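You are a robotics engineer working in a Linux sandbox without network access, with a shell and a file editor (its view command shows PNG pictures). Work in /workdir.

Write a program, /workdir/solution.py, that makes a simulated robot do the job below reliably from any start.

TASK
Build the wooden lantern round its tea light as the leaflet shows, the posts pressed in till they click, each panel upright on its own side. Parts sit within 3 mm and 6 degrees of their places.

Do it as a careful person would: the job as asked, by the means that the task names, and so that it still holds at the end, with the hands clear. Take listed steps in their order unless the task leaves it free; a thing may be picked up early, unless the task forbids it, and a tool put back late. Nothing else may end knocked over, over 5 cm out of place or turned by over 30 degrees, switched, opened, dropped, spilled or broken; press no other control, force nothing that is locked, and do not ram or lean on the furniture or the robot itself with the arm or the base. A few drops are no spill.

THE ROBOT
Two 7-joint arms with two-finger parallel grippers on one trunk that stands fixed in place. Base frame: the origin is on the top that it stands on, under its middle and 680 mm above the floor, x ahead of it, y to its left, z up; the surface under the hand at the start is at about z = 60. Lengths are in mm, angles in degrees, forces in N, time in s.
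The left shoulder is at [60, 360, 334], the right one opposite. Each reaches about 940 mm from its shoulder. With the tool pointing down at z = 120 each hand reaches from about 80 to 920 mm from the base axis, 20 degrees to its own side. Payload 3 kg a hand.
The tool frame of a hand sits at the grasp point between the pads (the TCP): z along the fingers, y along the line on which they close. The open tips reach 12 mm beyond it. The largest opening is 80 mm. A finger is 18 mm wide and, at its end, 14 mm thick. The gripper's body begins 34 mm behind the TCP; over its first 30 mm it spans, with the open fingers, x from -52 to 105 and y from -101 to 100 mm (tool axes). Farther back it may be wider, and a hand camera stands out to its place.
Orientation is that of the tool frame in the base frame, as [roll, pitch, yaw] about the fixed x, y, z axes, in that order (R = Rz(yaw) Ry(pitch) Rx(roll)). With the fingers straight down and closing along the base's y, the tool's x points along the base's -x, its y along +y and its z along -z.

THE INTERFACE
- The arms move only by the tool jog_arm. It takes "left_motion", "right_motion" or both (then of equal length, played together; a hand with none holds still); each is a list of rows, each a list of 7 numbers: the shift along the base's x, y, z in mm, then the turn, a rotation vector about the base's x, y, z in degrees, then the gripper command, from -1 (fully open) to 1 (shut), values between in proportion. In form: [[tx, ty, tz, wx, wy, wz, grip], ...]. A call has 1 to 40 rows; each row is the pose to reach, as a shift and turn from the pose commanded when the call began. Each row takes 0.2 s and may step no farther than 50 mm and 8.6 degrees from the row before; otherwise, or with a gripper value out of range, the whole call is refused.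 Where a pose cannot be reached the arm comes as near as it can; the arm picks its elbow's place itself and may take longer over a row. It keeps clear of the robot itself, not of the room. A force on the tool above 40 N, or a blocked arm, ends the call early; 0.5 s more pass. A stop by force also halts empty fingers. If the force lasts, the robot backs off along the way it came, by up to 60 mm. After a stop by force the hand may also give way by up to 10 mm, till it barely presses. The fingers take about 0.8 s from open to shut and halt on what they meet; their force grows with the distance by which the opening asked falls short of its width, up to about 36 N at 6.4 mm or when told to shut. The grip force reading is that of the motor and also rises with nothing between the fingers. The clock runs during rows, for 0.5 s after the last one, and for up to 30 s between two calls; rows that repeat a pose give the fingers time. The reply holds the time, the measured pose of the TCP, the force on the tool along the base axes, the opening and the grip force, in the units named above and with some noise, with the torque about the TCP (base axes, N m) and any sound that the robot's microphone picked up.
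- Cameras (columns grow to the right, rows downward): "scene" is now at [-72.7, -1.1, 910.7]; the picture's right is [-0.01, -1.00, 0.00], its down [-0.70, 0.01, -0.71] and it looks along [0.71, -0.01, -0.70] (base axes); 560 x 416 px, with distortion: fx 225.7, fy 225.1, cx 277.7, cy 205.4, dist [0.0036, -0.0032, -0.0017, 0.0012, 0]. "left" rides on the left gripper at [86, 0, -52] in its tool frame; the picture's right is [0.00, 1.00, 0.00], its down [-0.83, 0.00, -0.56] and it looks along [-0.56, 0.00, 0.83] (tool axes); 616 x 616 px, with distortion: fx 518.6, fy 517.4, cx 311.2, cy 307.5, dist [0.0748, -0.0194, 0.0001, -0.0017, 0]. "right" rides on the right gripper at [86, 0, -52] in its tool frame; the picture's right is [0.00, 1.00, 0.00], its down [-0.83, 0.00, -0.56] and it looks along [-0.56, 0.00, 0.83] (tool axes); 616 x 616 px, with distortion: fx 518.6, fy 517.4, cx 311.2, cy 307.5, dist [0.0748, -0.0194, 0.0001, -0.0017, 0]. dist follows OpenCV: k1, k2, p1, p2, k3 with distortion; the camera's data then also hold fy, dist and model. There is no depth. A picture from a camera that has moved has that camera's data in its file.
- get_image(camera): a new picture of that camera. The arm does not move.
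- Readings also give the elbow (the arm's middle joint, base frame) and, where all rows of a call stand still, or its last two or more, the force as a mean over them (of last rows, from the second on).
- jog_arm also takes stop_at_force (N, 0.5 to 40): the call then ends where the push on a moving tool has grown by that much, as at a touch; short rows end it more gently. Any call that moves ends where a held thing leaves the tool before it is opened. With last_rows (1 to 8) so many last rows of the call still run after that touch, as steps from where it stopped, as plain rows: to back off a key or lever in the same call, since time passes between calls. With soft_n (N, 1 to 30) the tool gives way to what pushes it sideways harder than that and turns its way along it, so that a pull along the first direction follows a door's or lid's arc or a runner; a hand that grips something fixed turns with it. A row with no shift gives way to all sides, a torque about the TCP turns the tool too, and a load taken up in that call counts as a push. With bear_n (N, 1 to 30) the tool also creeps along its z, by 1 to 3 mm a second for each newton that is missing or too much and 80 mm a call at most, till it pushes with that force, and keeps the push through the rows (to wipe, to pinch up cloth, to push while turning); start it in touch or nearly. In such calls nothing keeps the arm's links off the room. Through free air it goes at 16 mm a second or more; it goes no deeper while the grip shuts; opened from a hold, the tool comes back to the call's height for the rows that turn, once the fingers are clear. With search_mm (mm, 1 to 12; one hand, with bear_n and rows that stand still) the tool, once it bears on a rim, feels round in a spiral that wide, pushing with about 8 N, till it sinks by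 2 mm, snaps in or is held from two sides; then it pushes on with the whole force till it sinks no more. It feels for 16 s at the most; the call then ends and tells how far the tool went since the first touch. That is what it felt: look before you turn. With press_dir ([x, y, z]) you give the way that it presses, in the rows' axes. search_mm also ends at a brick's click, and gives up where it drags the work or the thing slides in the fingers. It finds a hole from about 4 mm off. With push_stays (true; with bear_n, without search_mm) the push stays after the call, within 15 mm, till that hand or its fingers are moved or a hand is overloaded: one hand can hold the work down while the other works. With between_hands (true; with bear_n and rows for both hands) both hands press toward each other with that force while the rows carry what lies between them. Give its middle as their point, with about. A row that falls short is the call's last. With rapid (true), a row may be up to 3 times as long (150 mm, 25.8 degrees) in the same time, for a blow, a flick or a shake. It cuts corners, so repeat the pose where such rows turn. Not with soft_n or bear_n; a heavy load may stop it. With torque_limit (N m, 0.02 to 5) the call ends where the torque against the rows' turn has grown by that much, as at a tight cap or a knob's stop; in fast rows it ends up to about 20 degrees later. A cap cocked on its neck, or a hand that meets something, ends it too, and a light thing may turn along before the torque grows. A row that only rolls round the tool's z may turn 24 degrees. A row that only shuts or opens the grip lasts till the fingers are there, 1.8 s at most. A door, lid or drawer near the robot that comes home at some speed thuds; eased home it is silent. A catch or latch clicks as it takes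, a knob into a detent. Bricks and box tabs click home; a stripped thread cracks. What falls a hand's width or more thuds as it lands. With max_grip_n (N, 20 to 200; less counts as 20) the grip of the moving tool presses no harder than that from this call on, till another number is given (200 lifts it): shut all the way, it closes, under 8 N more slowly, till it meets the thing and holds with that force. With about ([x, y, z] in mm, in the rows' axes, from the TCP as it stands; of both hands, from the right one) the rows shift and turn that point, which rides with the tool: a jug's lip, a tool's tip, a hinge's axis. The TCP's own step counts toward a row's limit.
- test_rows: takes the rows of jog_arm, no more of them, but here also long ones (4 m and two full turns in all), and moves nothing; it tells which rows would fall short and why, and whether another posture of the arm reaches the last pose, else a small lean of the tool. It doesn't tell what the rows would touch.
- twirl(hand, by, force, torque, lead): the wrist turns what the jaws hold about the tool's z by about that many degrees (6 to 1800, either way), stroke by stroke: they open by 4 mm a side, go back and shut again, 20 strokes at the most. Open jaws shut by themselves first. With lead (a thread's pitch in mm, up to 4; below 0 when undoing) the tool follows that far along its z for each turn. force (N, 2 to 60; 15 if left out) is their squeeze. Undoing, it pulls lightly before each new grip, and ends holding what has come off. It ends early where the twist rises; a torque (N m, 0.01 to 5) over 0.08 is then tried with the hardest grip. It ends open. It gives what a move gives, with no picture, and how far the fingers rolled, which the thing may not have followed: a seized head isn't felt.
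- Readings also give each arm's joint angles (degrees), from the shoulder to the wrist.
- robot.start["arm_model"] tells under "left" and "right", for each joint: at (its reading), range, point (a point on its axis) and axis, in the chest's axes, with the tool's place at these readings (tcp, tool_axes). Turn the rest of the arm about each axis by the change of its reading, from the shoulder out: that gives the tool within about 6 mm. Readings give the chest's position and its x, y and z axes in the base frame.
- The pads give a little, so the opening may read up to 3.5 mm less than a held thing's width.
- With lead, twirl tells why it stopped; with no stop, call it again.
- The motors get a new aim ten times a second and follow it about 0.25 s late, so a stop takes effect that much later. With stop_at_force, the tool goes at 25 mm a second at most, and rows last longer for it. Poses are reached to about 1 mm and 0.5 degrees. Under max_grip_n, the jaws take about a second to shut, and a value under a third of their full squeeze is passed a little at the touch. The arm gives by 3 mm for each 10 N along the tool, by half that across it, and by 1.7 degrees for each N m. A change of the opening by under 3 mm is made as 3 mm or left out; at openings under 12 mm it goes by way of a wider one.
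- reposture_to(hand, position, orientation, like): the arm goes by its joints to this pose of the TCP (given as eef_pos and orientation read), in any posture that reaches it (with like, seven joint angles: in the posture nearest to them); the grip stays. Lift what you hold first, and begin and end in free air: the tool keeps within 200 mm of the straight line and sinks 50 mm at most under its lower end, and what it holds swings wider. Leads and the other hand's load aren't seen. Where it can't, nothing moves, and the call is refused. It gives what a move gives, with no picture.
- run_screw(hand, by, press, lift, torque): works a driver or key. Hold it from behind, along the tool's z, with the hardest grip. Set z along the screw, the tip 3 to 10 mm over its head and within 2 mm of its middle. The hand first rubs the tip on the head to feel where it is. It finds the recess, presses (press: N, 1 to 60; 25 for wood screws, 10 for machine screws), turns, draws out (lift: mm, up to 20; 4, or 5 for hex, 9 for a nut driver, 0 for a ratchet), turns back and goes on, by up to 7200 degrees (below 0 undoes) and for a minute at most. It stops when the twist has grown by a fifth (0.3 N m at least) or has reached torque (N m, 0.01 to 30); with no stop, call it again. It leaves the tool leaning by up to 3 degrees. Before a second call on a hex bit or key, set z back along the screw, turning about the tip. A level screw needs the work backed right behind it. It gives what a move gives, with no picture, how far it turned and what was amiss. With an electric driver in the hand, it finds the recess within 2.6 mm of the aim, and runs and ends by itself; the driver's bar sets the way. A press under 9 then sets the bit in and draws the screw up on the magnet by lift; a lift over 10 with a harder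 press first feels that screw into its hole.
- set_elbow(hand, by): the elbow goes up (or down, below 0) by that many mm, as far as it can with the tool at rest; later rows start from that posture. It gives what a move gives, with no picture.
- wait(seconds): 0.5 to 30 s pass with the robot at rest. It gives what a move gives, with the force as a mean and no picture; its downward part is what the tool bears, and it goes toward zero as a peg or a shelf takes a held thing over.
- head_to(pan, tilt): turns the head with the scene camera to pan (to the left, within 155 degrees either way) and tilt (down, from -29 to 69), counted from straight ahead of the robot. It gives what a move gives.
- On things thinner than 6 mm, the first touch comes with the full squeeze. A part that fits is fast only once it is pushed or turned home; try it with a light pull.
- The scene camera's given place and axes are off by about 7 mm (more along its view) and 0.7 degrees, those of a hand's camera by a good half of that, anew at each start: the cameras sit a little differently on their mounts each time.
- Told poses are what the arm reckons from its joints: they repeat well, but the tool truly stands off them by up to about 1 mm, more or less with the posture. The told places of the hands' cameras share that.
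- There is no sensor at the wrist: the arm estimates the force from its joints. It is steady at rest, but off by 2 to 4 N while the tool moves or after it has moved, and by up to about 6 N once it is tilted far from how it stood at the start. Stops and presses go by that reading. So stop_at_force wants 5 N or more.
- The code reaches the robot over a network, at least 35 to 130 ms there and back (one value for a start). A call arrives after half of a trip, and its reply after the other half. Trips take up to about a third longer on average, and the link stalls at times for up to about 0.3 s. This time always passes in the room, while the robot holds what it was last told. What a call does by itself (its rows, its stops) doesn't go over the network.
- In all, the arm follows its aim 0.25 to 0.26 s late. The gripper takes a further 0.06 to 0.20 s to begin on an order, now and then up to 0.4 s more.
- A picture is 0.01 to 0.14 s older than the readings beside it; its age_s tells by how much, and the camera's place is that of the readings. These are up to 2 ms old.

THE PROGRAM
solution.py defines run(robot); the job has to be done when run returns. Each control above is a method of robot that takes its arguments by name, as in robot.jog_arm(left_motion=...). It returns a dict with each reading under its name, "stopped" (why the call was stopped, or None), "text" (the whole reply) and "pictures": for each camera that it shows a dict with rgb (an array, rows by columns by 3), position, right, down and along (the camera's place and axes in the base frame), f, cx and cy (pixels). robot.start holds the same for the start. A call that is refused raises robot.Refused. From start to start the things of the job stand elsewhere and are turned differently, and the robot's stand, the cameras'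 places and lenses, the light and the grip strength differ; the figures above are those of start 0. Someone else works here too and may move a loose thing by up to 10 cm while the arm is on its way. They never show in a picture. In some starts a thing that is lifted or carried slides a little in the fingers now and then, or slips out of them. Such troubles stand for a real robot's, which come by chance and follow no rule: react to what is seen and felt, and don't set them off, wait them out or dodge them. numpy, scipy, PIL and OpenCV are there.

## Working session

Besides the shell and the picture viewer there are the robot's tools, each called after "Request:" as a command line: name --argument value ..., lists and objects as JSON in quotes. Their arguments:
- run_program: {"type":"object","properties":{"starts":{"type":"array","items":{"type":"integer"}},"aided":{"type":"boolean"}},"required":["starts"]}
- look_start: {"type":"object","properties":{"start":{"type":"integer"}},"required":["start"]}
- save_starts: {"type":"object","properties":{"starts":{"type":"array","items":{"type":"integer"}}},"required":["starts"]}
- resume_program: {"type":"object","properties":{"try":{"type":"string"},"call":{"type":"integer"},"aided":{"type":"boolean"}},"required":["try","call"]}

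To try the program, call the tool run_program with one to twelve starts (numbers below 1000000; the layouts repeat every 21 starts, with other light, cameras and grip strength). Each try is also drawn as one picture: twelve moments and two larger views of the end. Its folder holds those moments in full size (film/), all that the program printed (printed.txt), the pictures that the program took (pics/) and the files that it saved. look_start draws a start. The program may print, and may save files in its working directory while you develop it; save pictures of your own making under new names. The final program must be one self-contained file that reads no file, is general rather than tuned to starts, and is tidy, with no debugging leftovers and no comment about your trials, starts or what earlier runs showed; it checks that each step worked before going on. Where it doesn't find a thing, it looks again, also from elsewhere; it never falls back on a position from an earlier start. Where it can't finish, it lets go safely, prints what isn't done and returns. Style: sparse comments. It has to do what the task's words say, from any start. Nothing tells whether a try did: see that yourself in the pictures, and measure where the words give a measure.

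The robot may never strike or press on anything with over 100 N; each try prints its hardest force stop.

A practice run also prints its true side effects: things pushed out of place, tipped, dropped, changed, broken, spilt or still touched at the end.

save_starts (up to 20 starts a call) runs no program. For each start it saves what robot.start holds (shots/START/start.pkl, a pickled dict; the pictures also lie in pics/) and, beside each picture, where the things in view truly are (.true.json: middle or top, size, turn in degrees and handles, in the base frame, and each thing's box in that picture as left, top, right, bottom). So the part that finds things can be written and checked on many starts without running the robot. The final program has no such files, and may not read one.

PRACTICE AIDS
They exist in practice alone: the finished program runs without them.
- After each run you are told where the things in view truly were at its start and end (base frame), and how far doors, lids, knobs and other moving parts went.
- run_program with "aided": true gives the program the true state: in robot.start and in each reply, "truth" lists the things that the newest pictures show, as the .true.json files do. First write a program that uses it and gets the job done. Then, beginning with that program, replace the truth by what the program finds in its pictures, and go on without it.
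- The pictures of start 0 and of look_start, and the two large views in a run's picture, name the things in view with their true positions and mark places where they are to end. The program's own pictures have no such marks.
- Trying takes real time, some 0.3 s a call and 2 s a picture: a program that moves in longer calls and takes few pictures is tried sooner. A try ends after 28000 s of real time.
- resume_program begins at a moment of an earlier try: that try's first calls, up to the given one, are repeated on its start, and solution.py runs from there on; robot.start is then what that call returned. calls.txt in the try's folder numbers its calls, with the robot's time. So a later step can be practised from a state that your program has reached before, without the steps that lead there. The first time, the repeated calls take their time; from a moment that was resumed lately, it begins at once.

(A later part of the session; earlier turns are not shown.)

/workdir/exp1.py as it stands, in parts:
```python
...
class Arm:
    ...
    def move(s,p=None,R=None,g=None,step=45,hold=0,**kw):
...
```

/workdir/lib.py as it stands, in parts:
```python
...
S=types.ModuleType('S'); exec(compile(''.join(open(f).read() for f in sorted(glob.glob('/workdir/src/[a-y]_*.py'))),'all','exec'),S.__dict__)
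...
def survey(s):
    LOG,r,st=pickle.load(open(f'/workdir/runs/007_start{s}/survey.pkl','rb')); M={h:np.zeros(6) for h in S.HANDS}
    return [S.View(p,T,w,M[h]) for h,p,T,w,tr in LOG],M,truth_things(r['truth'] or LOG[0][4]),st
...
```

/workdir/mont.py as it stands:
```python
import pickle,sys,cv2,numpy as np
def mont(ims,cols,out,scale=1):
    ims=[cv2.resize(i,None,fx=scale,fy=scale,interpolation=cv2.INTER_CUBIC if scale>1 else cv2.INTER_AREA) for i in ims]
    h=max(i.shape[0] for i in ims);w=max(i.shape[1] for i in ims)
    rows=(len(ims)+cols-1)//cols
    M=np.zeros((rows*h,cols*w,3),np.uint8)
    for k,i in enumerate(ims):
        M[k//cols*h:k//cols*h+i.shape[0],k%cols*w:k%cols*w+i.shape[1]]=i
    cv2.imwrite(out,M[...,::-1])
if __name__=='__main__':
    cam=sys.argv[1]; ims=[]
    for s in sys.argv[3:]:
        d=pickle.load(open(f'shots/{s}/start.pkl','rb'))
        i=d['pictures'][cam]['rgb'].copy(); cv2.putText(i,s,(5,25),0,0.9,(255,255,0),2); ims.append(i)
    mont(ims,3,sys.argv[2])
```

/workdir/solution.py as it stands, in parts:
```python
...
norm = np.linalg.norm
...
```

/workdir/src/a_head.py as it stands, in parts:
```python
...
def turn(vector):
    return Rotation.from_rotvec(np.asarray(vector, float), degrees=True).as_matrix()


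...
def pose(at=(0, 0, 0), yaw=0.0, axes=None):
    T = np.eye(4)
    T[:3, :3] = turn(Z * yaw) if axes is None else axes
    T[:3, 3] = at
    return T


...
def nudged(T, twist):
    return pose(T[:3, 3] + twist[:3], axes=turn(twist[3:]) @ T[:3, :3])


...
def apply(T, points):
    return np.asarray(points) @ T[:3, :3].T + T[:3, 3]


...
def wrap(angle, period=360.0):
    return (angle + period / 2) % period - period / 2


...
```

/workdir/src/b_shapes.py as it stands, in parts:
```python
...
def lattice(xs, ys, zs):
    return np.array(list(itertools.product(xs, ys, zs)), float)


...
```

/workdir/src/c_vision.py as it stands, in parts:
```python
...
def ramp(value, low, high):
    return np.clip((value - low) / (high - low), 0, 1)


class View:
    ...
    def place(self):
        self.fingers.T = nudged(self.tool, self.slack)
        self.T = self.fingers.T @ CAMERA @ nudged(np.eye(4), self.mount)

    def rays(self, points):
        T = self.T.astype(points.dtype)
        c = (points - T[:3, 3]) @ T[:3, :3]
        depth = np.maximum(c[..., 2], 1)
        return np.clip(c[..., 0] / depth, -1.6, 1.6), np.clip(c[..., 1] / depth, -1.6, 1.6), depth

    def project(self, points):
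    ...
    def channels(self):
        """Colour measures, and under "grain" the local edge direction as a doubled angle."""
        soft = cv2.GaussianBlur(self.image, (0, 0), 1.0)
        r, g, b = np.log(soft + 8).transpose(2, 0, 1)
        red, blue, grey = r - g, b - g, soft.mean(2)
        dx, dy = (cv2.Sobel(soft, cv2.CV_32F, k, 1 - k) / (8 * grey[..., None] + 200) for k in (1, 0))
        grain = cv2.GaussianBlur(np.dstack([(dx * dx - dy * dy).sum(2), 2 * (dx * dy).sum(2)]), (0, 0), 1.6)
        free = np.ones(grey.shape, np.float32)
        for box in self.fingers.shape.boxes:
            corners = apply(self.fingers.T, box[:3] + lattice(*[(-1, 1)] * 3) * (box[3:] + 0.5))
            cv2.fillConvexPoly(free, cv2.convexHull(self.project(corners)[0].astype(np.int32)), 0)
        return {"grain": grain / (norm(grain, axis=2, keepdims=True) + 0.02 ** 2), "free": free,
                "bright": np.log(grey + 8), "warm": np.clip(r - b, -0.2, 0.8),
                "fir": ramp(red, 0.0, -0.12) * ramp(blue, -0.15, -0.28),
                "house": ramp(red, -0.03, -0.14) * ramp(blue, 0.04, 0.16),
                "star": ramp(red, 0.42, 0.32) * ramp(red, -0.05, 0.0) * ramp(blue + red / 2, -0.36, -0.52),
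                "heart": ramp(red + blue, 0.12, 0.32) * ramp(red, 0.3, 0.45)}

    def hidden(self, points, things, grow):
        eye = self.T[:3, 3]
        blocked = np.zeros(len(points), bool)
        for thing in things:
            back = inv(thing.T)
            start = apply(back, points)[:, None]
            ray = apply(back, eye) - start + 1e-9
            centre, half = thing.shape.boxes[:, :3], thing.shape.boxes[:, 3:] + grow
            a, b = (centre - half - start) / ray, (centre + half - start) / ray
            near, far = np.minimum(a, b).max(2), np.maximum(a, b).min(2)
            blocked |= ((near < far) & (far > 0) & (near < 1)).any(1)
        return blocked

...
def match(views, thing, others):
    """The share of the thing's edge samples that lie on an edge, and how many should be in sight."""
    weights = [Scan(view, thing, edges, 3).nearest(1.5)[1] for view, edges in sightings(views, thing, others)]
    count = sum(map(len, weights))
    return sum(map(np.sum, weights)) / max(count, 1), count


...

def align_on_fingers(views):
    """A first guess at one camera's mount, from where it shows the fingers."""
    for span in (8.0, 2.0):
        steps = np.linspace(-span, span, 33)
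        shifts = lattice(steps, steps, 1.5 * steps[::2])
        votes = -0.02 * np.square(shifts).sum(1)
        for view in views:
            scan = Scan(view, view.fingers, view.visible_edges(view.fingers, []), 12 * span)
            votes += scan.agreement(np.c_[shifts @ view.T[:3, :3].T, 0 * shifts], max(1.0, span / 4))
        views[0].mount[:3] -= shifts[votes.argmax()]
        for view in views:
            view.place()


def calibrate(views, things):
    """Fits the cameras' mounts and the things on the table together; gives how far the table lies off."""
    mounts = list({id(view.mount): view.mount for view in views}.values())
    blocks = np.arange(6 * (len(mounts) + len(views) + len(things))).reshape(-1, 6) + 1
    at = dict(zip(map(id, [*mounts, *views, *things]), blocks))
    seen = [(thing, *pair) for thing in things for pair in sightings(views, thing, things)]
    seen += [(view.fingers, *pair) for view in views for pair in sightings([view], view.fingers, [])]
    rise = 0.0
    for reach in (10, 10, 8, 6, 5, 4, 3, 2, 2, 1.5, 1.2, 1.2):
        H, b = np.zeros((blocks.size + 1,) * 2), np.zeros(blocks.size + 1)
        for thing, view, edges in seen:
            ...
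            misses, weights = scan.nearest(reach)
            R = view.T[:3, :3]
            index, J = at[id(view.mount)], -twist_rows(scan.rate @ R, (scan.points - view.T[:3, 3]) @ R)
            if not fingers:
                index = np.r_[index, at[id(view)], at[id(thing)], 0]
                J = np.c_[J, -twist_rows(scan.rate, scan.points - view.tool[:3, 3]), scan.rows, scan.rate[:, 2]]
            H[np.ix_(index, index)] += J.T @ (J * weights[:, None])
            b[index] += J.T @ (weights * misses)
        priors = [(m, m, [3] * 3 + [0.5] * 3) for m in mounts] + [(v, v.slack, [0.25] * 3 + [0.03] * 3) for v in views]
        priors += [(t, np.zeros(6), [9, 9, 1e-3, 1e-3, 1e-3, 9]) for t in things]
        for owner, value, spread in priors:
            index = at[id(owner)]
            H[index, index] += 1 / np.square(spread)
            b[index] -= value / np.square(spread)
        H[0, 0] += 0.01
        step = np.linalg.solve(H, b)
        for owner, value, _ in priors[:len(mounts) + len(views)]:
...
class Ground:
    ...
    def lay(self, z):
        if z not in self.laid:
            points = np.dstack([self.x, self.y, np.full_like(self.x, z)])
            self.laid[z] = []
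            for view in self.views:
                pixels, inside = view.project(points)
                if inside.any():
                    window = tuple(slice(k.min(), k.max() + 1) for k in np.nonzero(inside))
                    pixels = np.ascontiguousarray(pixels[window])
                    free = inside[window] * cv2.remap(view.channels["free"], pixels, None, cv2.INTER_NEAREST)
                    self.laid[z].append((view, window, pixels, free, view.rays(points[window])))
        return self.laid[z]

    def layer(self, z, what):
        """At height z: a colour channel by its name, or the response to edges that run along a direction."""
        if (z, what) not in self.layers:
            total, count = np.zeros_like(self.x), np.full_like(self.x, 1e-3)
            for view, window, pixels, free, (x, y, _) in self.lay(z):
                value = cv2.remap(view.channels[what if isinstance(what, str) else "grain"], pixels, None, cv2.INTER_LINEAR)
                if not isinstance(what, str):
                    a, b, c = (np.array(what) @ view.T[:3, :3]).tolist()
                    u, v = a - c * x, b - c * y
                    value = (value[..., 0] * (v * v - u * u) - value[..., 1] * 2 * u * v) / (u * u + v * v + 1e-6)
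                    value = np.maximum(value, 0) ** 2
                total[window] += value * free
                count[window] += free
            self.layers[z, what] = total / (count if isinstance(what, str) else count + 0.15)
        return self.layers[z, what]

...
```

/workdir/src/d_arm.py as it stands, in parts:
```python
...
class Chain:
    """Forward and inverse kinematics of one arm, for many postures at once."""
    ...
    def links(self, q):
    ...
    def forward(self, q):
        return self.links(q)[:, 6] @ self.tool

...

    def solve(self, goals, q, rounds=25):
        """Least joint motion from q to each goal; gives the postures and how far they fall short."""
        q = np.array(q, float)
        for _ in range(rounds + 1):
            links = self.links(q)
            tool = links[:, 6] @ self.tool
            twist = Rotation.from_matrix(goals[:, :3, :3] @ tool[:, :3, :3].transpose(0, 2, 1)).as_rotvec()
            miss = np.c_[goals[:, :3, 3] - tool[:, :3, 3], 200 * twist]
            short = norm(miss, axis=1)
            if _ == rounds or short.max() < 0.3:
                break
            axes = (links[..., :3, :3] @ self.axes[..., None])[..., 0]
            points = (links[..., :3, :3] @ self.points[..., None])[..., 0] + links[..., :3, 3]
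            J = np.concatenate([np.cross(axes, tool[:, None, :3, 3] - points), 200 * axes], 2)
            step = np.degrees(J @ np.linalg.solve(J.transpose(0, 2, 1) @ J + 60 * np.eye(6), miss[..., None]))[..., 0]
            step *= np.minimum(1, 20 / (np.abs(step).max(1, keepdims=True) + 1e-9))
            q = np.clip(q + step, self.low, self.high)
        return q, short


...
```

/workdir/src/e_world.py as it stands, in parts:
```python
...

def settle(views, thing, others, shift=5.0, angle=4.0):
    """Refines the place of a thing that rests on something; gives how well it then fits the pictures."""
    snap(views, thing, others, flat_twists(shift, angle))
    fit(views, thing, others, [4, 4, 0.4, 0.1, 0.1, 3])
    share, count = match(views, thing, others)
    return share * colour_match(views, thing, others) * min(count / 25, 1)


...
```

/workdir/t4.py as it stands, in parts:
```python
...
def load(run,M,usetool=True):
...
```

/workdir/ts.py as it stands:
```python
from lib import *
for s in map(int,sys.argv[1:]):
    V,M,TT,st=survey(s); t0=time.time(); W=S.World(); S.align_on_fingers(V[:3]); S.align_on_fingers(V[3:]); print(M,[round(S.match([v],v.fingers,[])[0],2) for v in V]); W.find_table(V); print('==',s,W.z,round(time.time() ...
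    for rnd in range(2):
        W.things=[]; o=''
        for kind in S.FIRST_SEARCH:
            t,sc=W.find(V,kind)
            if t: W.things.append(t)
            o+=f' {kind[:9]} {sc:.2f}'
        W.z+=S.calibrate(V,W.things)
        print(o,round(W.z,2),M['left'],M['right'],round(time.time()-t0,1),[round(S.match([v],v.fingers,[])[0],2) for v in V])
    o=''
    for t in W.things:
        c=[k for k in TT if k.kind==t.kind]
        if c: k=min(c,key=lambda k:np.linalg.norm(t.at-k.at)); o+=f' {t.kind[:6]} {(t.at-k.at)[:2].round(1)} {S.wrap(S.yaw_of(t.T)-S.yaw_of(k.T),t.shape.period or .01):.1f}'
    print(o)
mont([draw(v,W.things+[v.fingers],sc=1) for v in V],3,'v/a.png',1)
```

```bash
cd /workdir && python - <<'E'
s=open('src/c_vision.py').read()
a=s.index('def align_on_fingers'); b=s.index('def calibrate')
s=s[:a]+'''def align_on_fingers(views):
    """A first guess at one camera's mount, from where it shows the fingers."""
    for span in (16.0, 2.0):
        steps = np.linspace(-span, span, 33)
        shifts = lattice(steps, steps, 1.4 * steps[::2])
        votes = -0.01 * np.square(shifts).sum(1)
        for view in views:
            edges, T = view.fingers.shape.edges, view.fingers.T
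            points = apply(T, edges[:, :3]) + (shifts @ view.T[:3, :3].T)[:, None]
            votes += view.response(points, edges[:, 3:6] @ T[:3, :3].T).sum(1)
        views[0].mount[:3] -= shifts[votes.argmax()]
        for view in views:
            view.place()


'''+s[b:]
s=s.replace('''    def hidden(self, points, things, grow):''','''    def along(self, grain, x, y, ways):
        """How well the grain seen along the rays (x, y) suits edges that run these ways."""
        a, b, c = np.moveaxis((ways @ self.T[:3, :3]).astype(np.float32), -1, 0)
        u, v = a - c * x, b - c * y
        return np.maximum((grain[..., 0] * (v * v - u * u) - grain[..., 1] * 2 * u * v) / (u * u + v * v + 1e-6), 0) ** 2

    def response(self, points, ways):
        points = points.astype(np.float32)
        grain = cv2.remap(self.channels["grain"], self.project(points)[0], None, cv2.INTER_LINEAR)
        return self.along(grain, *self.rays(points)[:2], ways)

    def hidden(self, points, things, grow):''')
s=s.replace('''                    a, b, c = (np.array(what) @ view.T[:3, :3]).tolist()
                    u, v = a - c * x, b - c * y
                    value = (value[..., 0] * (v * v - u * u) - value[..., 1] * 2 * u * v) / (u * u + v * v + 1e-6)
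                    value = np.maximum(value, 0) ** 2
''','''                    value = view.along(value, x, y, np.array(what))
''')
# finger mask must follow the mount
s=s.replace('''        free = np.ones(grey.shape, np.float32)
        for box in self.fingers.shape.boxes:
            corners = apply(self.fingers.T, box[:3] + lattice(*[(-1, 1)] * 3) * (box[3:] + 0.5))
            cv2.fillConvexPoly(free, cv2.convexHull(self.project(corners)[0].astype(np.int32)), 0)
''','')
s=s.replace(''' + 0.02 ** 2), "free": free,''',''' + 0.02 ** 2),''')
s=s.replace('''@ nudged(np.eye(4), self.mount)
''','''@ nudged(np.eye(4), self.mount)
        self.free = np.ones(self.image.shape[:2], np.float32)
        for box in self.fingers.shape.boxes:
            corners = apply(self.fingers.T, box[:3] + lattice(*[(-1, 1)] * 3) * (box[3:] + 0.5))
            cv2.fillConvexPoly(self.free, cv2.convexHull(self.project(corners)[0].astype(np.int32)), 0)
''')
s=s.replace('view.channels["free"]','view.free')
s=s.replace("[3] * 3 + [0.5] * 3","[4] * 3 + [0.4] * 3")
open('src/c_vision.py','w').write(s)
s=open('src/e_world.py').read()
s=s.replace("shift=5.0, angle=4.0","shift=6.0, angle=6.0")
open('src/e_world.py','w').write(s)
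s=open('ts.py').read()
s=s.replace("[round(S.match([v],v.fingers,[])[0],2) for v in V]","np.array([S.match([v],v.fingers,[])[0] for v in V])").replace("print(M,","print(M['left'][:3],M['right'][:3],").replace("range(2)","range(1)")
open('ts.py','w').write(s)
E
(python ts.py 2 3 4 5 15 20 > v/o1.txt &  python ts.py 0 1 6 8 9 17 > v/o2.txt; wait); cat v/o1.txt v/o2.txt | cut -c1-290
```

```text
[0.75 0.25 5.6 ] [-1.88 -2.5  -2.1 ] [0.72 0.72 0.73 0.56 0.57 0.6 ]
== 2 60.0 4.4
 leaflet 0.74 post hold 0.69 panel hol 0.71 panel hol 0.67 base 0.78 roof 0.94 tea light 0.71 fir 0.85 house 0.85 star 0.82 heart 0.68 59.07 [ 0.93  0.22  6.02  0.19 -0.1   0.02] [-1.67 -2.58 -1.29  0.01 -0.18 -0.19] 13.0 [0.9  0.9  0.91 0.89 0.86 0.83]
 base [0.6 1.3] -0.1 roof [1.6 1.9] -0.2 tea li [0.5 1.5] -0.0 fir [0.4 1.5] -0.3 house [0.4 0.8] -0.6 star [-2.1  1.8] 3.8 heart [0.8 0.7] -0.3
[-3.38  2.12 -2.8 ] [ 0.25 -3.38  0.35] [0.4  0.55 0.49 0.38 0.47 0.52]
== 3 0.0 3.8
 leaflet 0.68 post hold 0.58 panel hol 0.81 panel hol 0.62 base 0.61 roof 0.84 tea light 0.58 fir 0.77 house 0.83 star 0.85 heart 0.82 1.91 [-2.36  1.94 -1.95 -0.03 -0.52 -0.02] [-0.21 -4.15  0.41 -0.36  0.29  0.17] 12.6 [0.86 0.86 0.93 0.62 0.73 0.71]
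 base [-2.4 -1.1] 0.1 roof [-1.1 -2.1] -0.3 tea li [-1.4 -1.2] 0.0 fir [-1.3 -2.5] 0.6 house [-0.5 -2.7] -0.4 star [-1.8 -0.7] -0.0 heart [ 2.4 -0.9] -2.2
[ 1.5   3.62 -0.35] [-0.75  0.25  1.75] [0.64 0.66 0.7  0.6  0.64 0.61]
== 4 0.0 5.0
 leaflet 0.48 post hold 0.59 panel hol 0.80 panel hol 0.61 base 0.67 roof 0.85 tea light 0.66 fir 0.85 house 0.74 star 0.84 heart 0.63 -0.9 [ 1.02  3.35  0.29  0.01  0.17 -0.08] [-1.36  0.71  2.21  0.4   0.32  0.02] 14.4 [0.87 0.91 0.91 0.91 0.88 0.85]
 base [-1.2 -1.4] -0.2 roof [-1.2 -1.7] 0.3 tea li [-1.  -1.7] 0.0 fir [ 2.7 -2.3] -0.0 house [ 0.6 -2.3] -3.2 star [-0.7 -0.8] 0.4 heart [ 1.8 -1.3] -3.1
[-1.5  0.  -6.3] [-1.   -1.38 -3.85] [0.61 0.68 0.72 0.63 0.66 0.68]
== 5 0.0 4.6
 leaflet 0.61 post hold 0.68 panel hol 0.72 panel hol 0.69 base 0.75 roof 0.89 tea light 0.69 fir 0.84 house 0.86 star 0.72 heart 0.72 -0.19 [-0.75 -0.34 -5.63 -0.12 -0.25  0.44] [-1.23 -1.77 -3.11 -0.06  0.04 -0.09] 13.4 [0.84 0.9  0.92 0.86 0.86 0.84]
 base [-1.4  0.3] 0.3 roof [-1.9  0.8] 0.1 tea li [-1.   0.9] 0.0 fir [-0.8  0.1] 0.9 house [-0.8  0.3] -1.4 star [-0.1  0.5] 2.6 heart [-1.5  0.7] 0.1
[  1.     4.25 -10.85] [-0.88  1.88 -9.45] [0.56 0.59 0.47 0.77 0.69 0.75]
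== 15 45.0 4.4
 leaflet 0.32 post hold 0.53 panel hol 0.56 panel hol 0.54 base 0.46 roof 0.36 tea light 0.52 fir 0.57 house 0.65 star 0.56 heart 0.52 57.9 [ 1.13  3.78 -9.76 -0.15 -0.12 -0.26] [-1.56  1.51 -8.64 -0.04  0.15 -0.43] 12.9 [0.91 0.89 0.92 0.91 0.84 0.88]
 base [ 0.2 -1.8] -0.3 roof [-0.4 -1.2] -0.3 tea li [-0.3 -1.9] -0.0 fir [-0.7 -1.4] 0.4 house [-4.2 -1.8] 0.6 star [-0.7 -1.1] -0.5 heart [-2.1 -1.9] -4.1
[ 1.38  2.   -1.75] [1.62 3.75 5.95] [0.7  0.81 0.69 0.29 0.29 0.25]
== 20 60.0 4.6
 leaflet 0.47 post hold 0.68 panel hol 0.70 panel hol 0.66 base 0.81 roof 0.79 tea light 0.65 fir 0.82 house 0.83 star 0.78 heart 0.75 58.11 [ 1.4   2.38 -1.19  0.51 -0.01 -0.  ] [ 2.29  3.87  6.97  0.22 -0.2   0.38] 12.4 [0.86 0.83 0.86 0.9  0.86 0.9 ]
 base [0.1 0.1] 0.3 roof [-0.4  0.3] 0.5 tea li [-0.3 -0.2] 0.0 fir [-3.2 -0.3] -4.5 house [-0.5  1. ] -0.4 star [-3.4 -0.3] 3.3 heart [-1.   0.3] -0.3
[-0.62  0.88  1.05] [3.5  0.62 3.85] [0.76 0.73 0.71 0.56 0.55 0.5 ]
== 0 60.0 4.5
 leaflet 0.89 post hold 0.78 panel hol 0.76 panel hol 0.68 base 0.84 roof 0.97 tea light 0.87 fir 0.85 house 0.82 star 0.84 heart 0.88 58.72 [-1.08  0.45  1.65 -0.03  0.18 -0.17] [ 3.81  0.27  4.8  -0.1  -0.06  0.16] 12.9 [0.87 0.88 0.86 0.91 0.86 0.89]
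 base [0.1 1. ] -0.3 roof [2.  0.8] 0.4 tea li [0.5 0.9] -0.0 fir [-0.8 -0.2] 3.9 house [0.2 0.2] -0.4 star [1.  0.1] 0.6 heart [-1.  -0.6] 4.6
[-1.62 -2.75  0.35] [ 4.75 -4.5  -1.75] [0.46 0.43 0.46 0.52 0.72 0.65]
== 1 0.0 4.6
 leaflet 0.59 post hold 0.72 panel hol 0.75 panel hol 0.69 base 0.80 roof 0.80 tea light 0.73 fir 0.82 house 0.86 star 0.86 heart 0.72 -0.15 [-1.24 -2.54  1.01  0.21 -0.23  0.13] [ 4.25 -4.4  -1.27  0.08  0.02 -0.5 ] 14.1 [0.85 0.93 0.96 0.93 0.85 0.88]
 base [-1.2 -0.1] -0.4 roof [-1.1  0.1] -0.1 tea li [-0.9  0.8] 0.0 fir [-0.1 -0.3] 0.4 house [-0.3  0.6] -0.5 star [2.2 1.6] -1.7 heart [-1.7  0.9] -0.1
[ 4.5  -1.38  0.7 ] [ 2.75  1.75 -2.8 ] [0.44 0.38 0.41 0.67 0.73 0.75]
== 6 0.0 4.5
 leaflet 0.67 post hold 0.52 panel hol 0.80 panel hol 0.65 base 0.65 roof 0.89 tea light 0.71 fir 0.77 house 0.91 star 0.78 heart 0.63 -1.27 [ 4.96 -1.72  1.72 -0.28 -0.07  0.47] [ 2.94  1.2  -2.07 -0.15 -0.21 -0.18] 13.5 [0.89 0.95 0.94 0.85 0.8  0.82]
 base [-1.6 -1.7] -0.0 roof [-2.1 -1.6] -0.2 tea li [-1.1 -1.5] -0.0 fir [-0.2 -3.2] 2.3 house [-1.5 -2.2] -0.0 star [-1.9 -1.3] 0.0 heart [-1.7 -0.8] 0.1
[  6.12  -3.   -10.15] [ 2.    4.12 -7.35] [0.49 0.62 0.56 0.57 0.65 0.59]
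== 8 0.0 4.3
 leaflet 0.59 post hold 0.61 panel hol 0.71 panel hol 0.67 base 0.61 roof 0.84 tea light 0.84 fir 0.81 house 0.76 star 0.88 heart 0.80 -1.2 [ 5.18 -2.33 -9.69  0.5   0.48 -0.12] [ 1.49  4.31 -6.9   0.11  0.07 -0.37] 13.2 [0.94 0.93 0.96 0.82 0.87 0.82]
 base [-1.2 -0.7] -0.1 roof [-1.9 -0.7] 0.3 tea li [-1.5 -0.7] 0.0 fir [-0.5 -0.6] 0.9 house [-1.  -0.7] -0.2 star [-1.  -1.2] 0.7 heart [ 2.8 -1.3] -0.1
[5.5  2.38 0.  ] [ 2.88 -1.38  7.7 ] [0.42 0.45 0.54 0.28 0.46 0.34]
== 9 0.0 4.4
 leaflet 0.56 post hold 0.67 panel hol 0.78 panel hol 0.69 base 0.69 roof 0.88 tea light 0.74 fir 0.78 house 0.83 star 0.88 heart 0.78 -0.15 [ 5.73  2.34  0.91  0.11 -0.07  0.16] [ 2.65 -0.91  8.36  0.41  0.01 -0.27] 13.6 [0.86 0.9  0.9  0.88 0.82 0.9 ]
 base [ 0.7 -1.4] -0.2 roof [-0.  -1.6] 0.3 tea li [ 0.2 -1.3] 0.0 fir [ 1.1 -1.3] 1.1 house [ 0.5 -1.1] 0.2 star [4.  0.5] 0.5 heart [ 3.3 -1. ] -3.1
[ 0.25 -3.75 -3.5 ] [ 0.38 -1.12 -4.9 ] [0.75 0.79 0.72 0.64 0.64 0.64]
== 17 60.0 4.3
 leaflet 0.52 post hold 0.48 panel hol 0.72 panel hol 0.67 base 0.64 roof 0.93 tea light 0.53 fir 0.71 house 0.76 star 0.71 heart 0.67 58.43 [ 0.77 -3.21 -3.3   0.41 -0.1   0.34] [ 1.49 -1.29 -4.07  0.08 -0.33  0.46] 12.0 [0.9  0.89 0.89 0.92 0.87 0.9 ]
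 base [-0.4 -1.4] -0.5 roof [-1.4 -0.3] -0.2 tea li [-1.3 -0.9] -0.0 fir [-0.9 -0.7] 0.5 house [-1.2 -0.7] 0.0 star [-1.5 -1.7] 0.2 heart [-4.3 -1.7] -3.9
```

```bash
cd /workdir && python - <<'E'
s=open('src/c_vision.py').read()
a=s.index('def align_on_fingers'); b=s.index('def calibrate')
s=s[:a]+'''def align_on_fingers(views):
    """A first guess at one camera's mount, from where it shows the fingers."""
    mount, steps = views[0].mount, np.linspace(-16, 16, 33)
    shifts = lattice(steps, steps, 1.4 * steps[::2])
    votes = -0.01 * np.square(shifts).sum(1)
    for view in views:
        edges, T = view.fingers.shape.edges, view.fingers.T
        points = apply(T, edges[:, :3]) + (shifts @ view.T[:3, :3].T)[:, None]
        votes += view.response(points, edges[:, 3:6] @ T[:3, :3].T).sum(1)
    results = []
    for _ in range(6):
        shift = shifts[votes.argmax()]
        votes[norm((shifts - shift) * [1, 1, 0.4], axis=1) < 2] = 0
        mount[:] = np.r_[-shift, 0, 0, 0]
        calibrate(views, [])
        results.append((sum(match([view], view.fingers, [])[0] for view in views), tuple(mount)))
    mount[:] = max(results)[1]
    calibrate(views, [])


'''+s[b:]
s=s.replace('''    mounts = list({id(view.mount)''','''    for view in views:
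        view.place()
    mounts = list({id(view.mount)''')
open('src/c_vision.py','w').write(s)

s=open('src/d_arm.py').read()
s=s.replace('''    def solve(self, goals, q, rounds=25):''','''    def jacobian(self, links):
        """The tool's motion for each joint; a turn of one radian counts as 200 mm."""
        axes = (links[..., :3, :3] @ self.axes[..., None])[..., 0]
        points = (links[..., :3, :3] @ self.points[..., None])[..., 0] + links[..., :3, 3]
        return np.concatenate([np.cross(axes, (links[:, 6] @ self.tool)[:, None, :3, 3] - points), 200 * axes], 2)

    def seeds(self, goals, swivel):
        """Elbow-up postures that face the goals."""
        way = goals[:, :3, 3] - 200 * goals[:, :3, 2] - self.shoulder
        heading = np.degrees(np.arctan2(way[:, 1], way[:, 0])) * np.sign(self.axes[0, 2])
        q = np.tile([0.0, 0, swivel, 115, 0, 65, 0], (len(goals), 1))
        q[:, 0] = heading - swivel
        rest = self.forward(q)[:, :3, :3].transpose(0, 2, 1) @ goals[:, :3, :3]
        roll = np.degrees(np.arctan2(rest[:, 1, 0] - rest[:, 0, 1], rest[:, 0, 0] + rest[:, 1, 1]))
        middle = (self.low[6] + self.high[6]) / 2
        q[:, 6] = middle + wrap(roll * np.sign(self.axes[6] @ self.tool[:3, 2]) - middle)
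        return np.clip(q, self.low + 5, self.high - 5)

    def strain(self, q):
        """Grows as a posture nears the joints' ends or loses a way to move."""
        room = np.minimum(q - self.low, self.high - q)
        ease = np.linalg.svd(self.jacobian(self.links(q)), compute_uv=False)[:, 5]
        return (4 * ramp(room, 25, 4) ** 3).sum(1) + 99 * (room.min(1) < 3) + 4 * ramp(ease, 110, 25) ** 2 + 99 * (ease < 18)

    def solve(self, goals, q, rounds=25):''')
s=s.replace('''            axes = (links[..., :3, :3] @ self.axes[..., None])[..., 0]
            points = (links[..., :3, :3] @ self.points[..., None])[..., 0] + links[..., :3, 3]
            J = np.concatenate([np.cross(axes, tool[:, None, :3, 3] - points), 200 * axes], 2)
            step''','''            J = self.jacobian(links)
            step''')
open('src/d_arm.py','w').write(s)
E
python - <<'E'
import sys; sys.path.insert(0,'/workdir')
from lib import *
st=pickle.load(open('/workdir/shots/1/start.pkl','rb'))
for h in S.HANDS:
    c=S.Chain(st,h); s=1 if h=='left' else -1
    for z in (20,150,260,320):
        rs=np.array([200,250,300,400,500,600,700,730,760,780,800,820])
        G=np.array([S.pose([60+r*np.cos(.5),s*(360-r*np.sin(.5)),z],axes=S.turn(S.Z*30)@S.DOWN) for r in rs])
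        q,sh=c.solve(G,c.seeds(G,0),40)
        print(h,z,'ease',np.linalg.svd(c.jacobian(c.links(q)),compute_uv=False)[:,5].round(),'short',sh.round(),'q4',q[:,3].round())
    print(q[3],c.seeds(G,0)[3])
V,M,TT,st=survey(3); t0=time.time(); S.align_on_fingers(V[3:]); print(M,time.time()-t0)
E
```

```text
left 20 ease [31. 36. 34. 46. 69. 93. 86. 76. 61. 45.  0. 29.] short [136.  38.   0.   0.   0.   0.   0.   0.   0.   0.   0.  24.] q4 [174. 174. 170. 153. 135. 114.  88.  77.  65.  53.  27.  12.]
left 150 ease [112. 105.  82.  68.  78.  99.  85.  76.  63.  50.  27.  26.] short [258. 106.   0.   0.   0.   0.   0.   0.   0.   0.   0.  17.] q4 [174. 174. 174. 156. 137. 116.  90.  81.  69.  58.  43.  42.]
left 260 ease [114. 120. 130. 113. 106. 101.  80.  70.  54.  37.   9.  16.] short [70.  6.  0.  0.  0.  0.  0.  0.  0.  0.  4. 25.] q4 [174. 174. 167. 151. 133. 113.  86.  76.  63.  50.  21.  37.]
left 320 ease [117. 129. 131. 122. 111.  98.  75.  62.  43.  11.  14.  14.] short [ 0.  0.  0.  0.  0.  0.  0.  0.  0.  0. 18. 36.] q4 [172. 167. 161. 146. 129. 108.  81.  70.  54.  33.  35.  35.]
[ 28.63 -25.11   0.   146.3   -0.03  58.76  58.65] [ 28.64   0.     0.   115.     0.    65.    58.64]
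right 20 ease [31. 36. 34. 47. 69. 94. 86. 76. 61. 44.  0. 29.] short [136.  37.   0.   0.   0.   0.   0.   0.   0.   0.   1.  24.] q4 [174. 174. 170. 153. 135. 114.  87.  77.  65.  53.  27.  12.]
right 150 ease [112. 105.  82.  68.  79. 100.  85.  76.  63.  50.  26.  26.] short [258. 104.   0.   0.   0.   0.   0.   0.   0.   0.   0.  17.] q4 [174. 174. 174. 156. 137. 116.  90.  80.  68.  58.  42.  42.]
right 260 ease [114. 120. 130. 113. 106. 101.  80.  69.  54.  37.  12.  16.] short [69.  5.  0.  0.  0.  0.  0.  0.  0.  0.  5. 25.] q4 [174. 174. 167. 151. 133. 112.  86.  75.  62.  50.  34.  36.]
right 320 ease [117. 129. 131. 122. 111.  98.  75.  62.  42.   8.  14.  14.] short [ 0.  0.  0.  0.  0.  0.  0.  0.  0.  0. 19. 36.] q4 [172. 167. 161. 146. 129. 108.  81.  69.  54.  31.  35.  35.]
[ 28.66 -25.02  -0.   146.18  -0.    58.82  -1.4 ] [ 28.65   0.     0.   115.     0.    65.    -1.4 ]
{'left': array([0., 0., 0., 0., 0., 0.]), 'right': array([ 1.26, -1.85,  5.58, -0.12,  0.72, -0.04])} 0.8863036632537842
```

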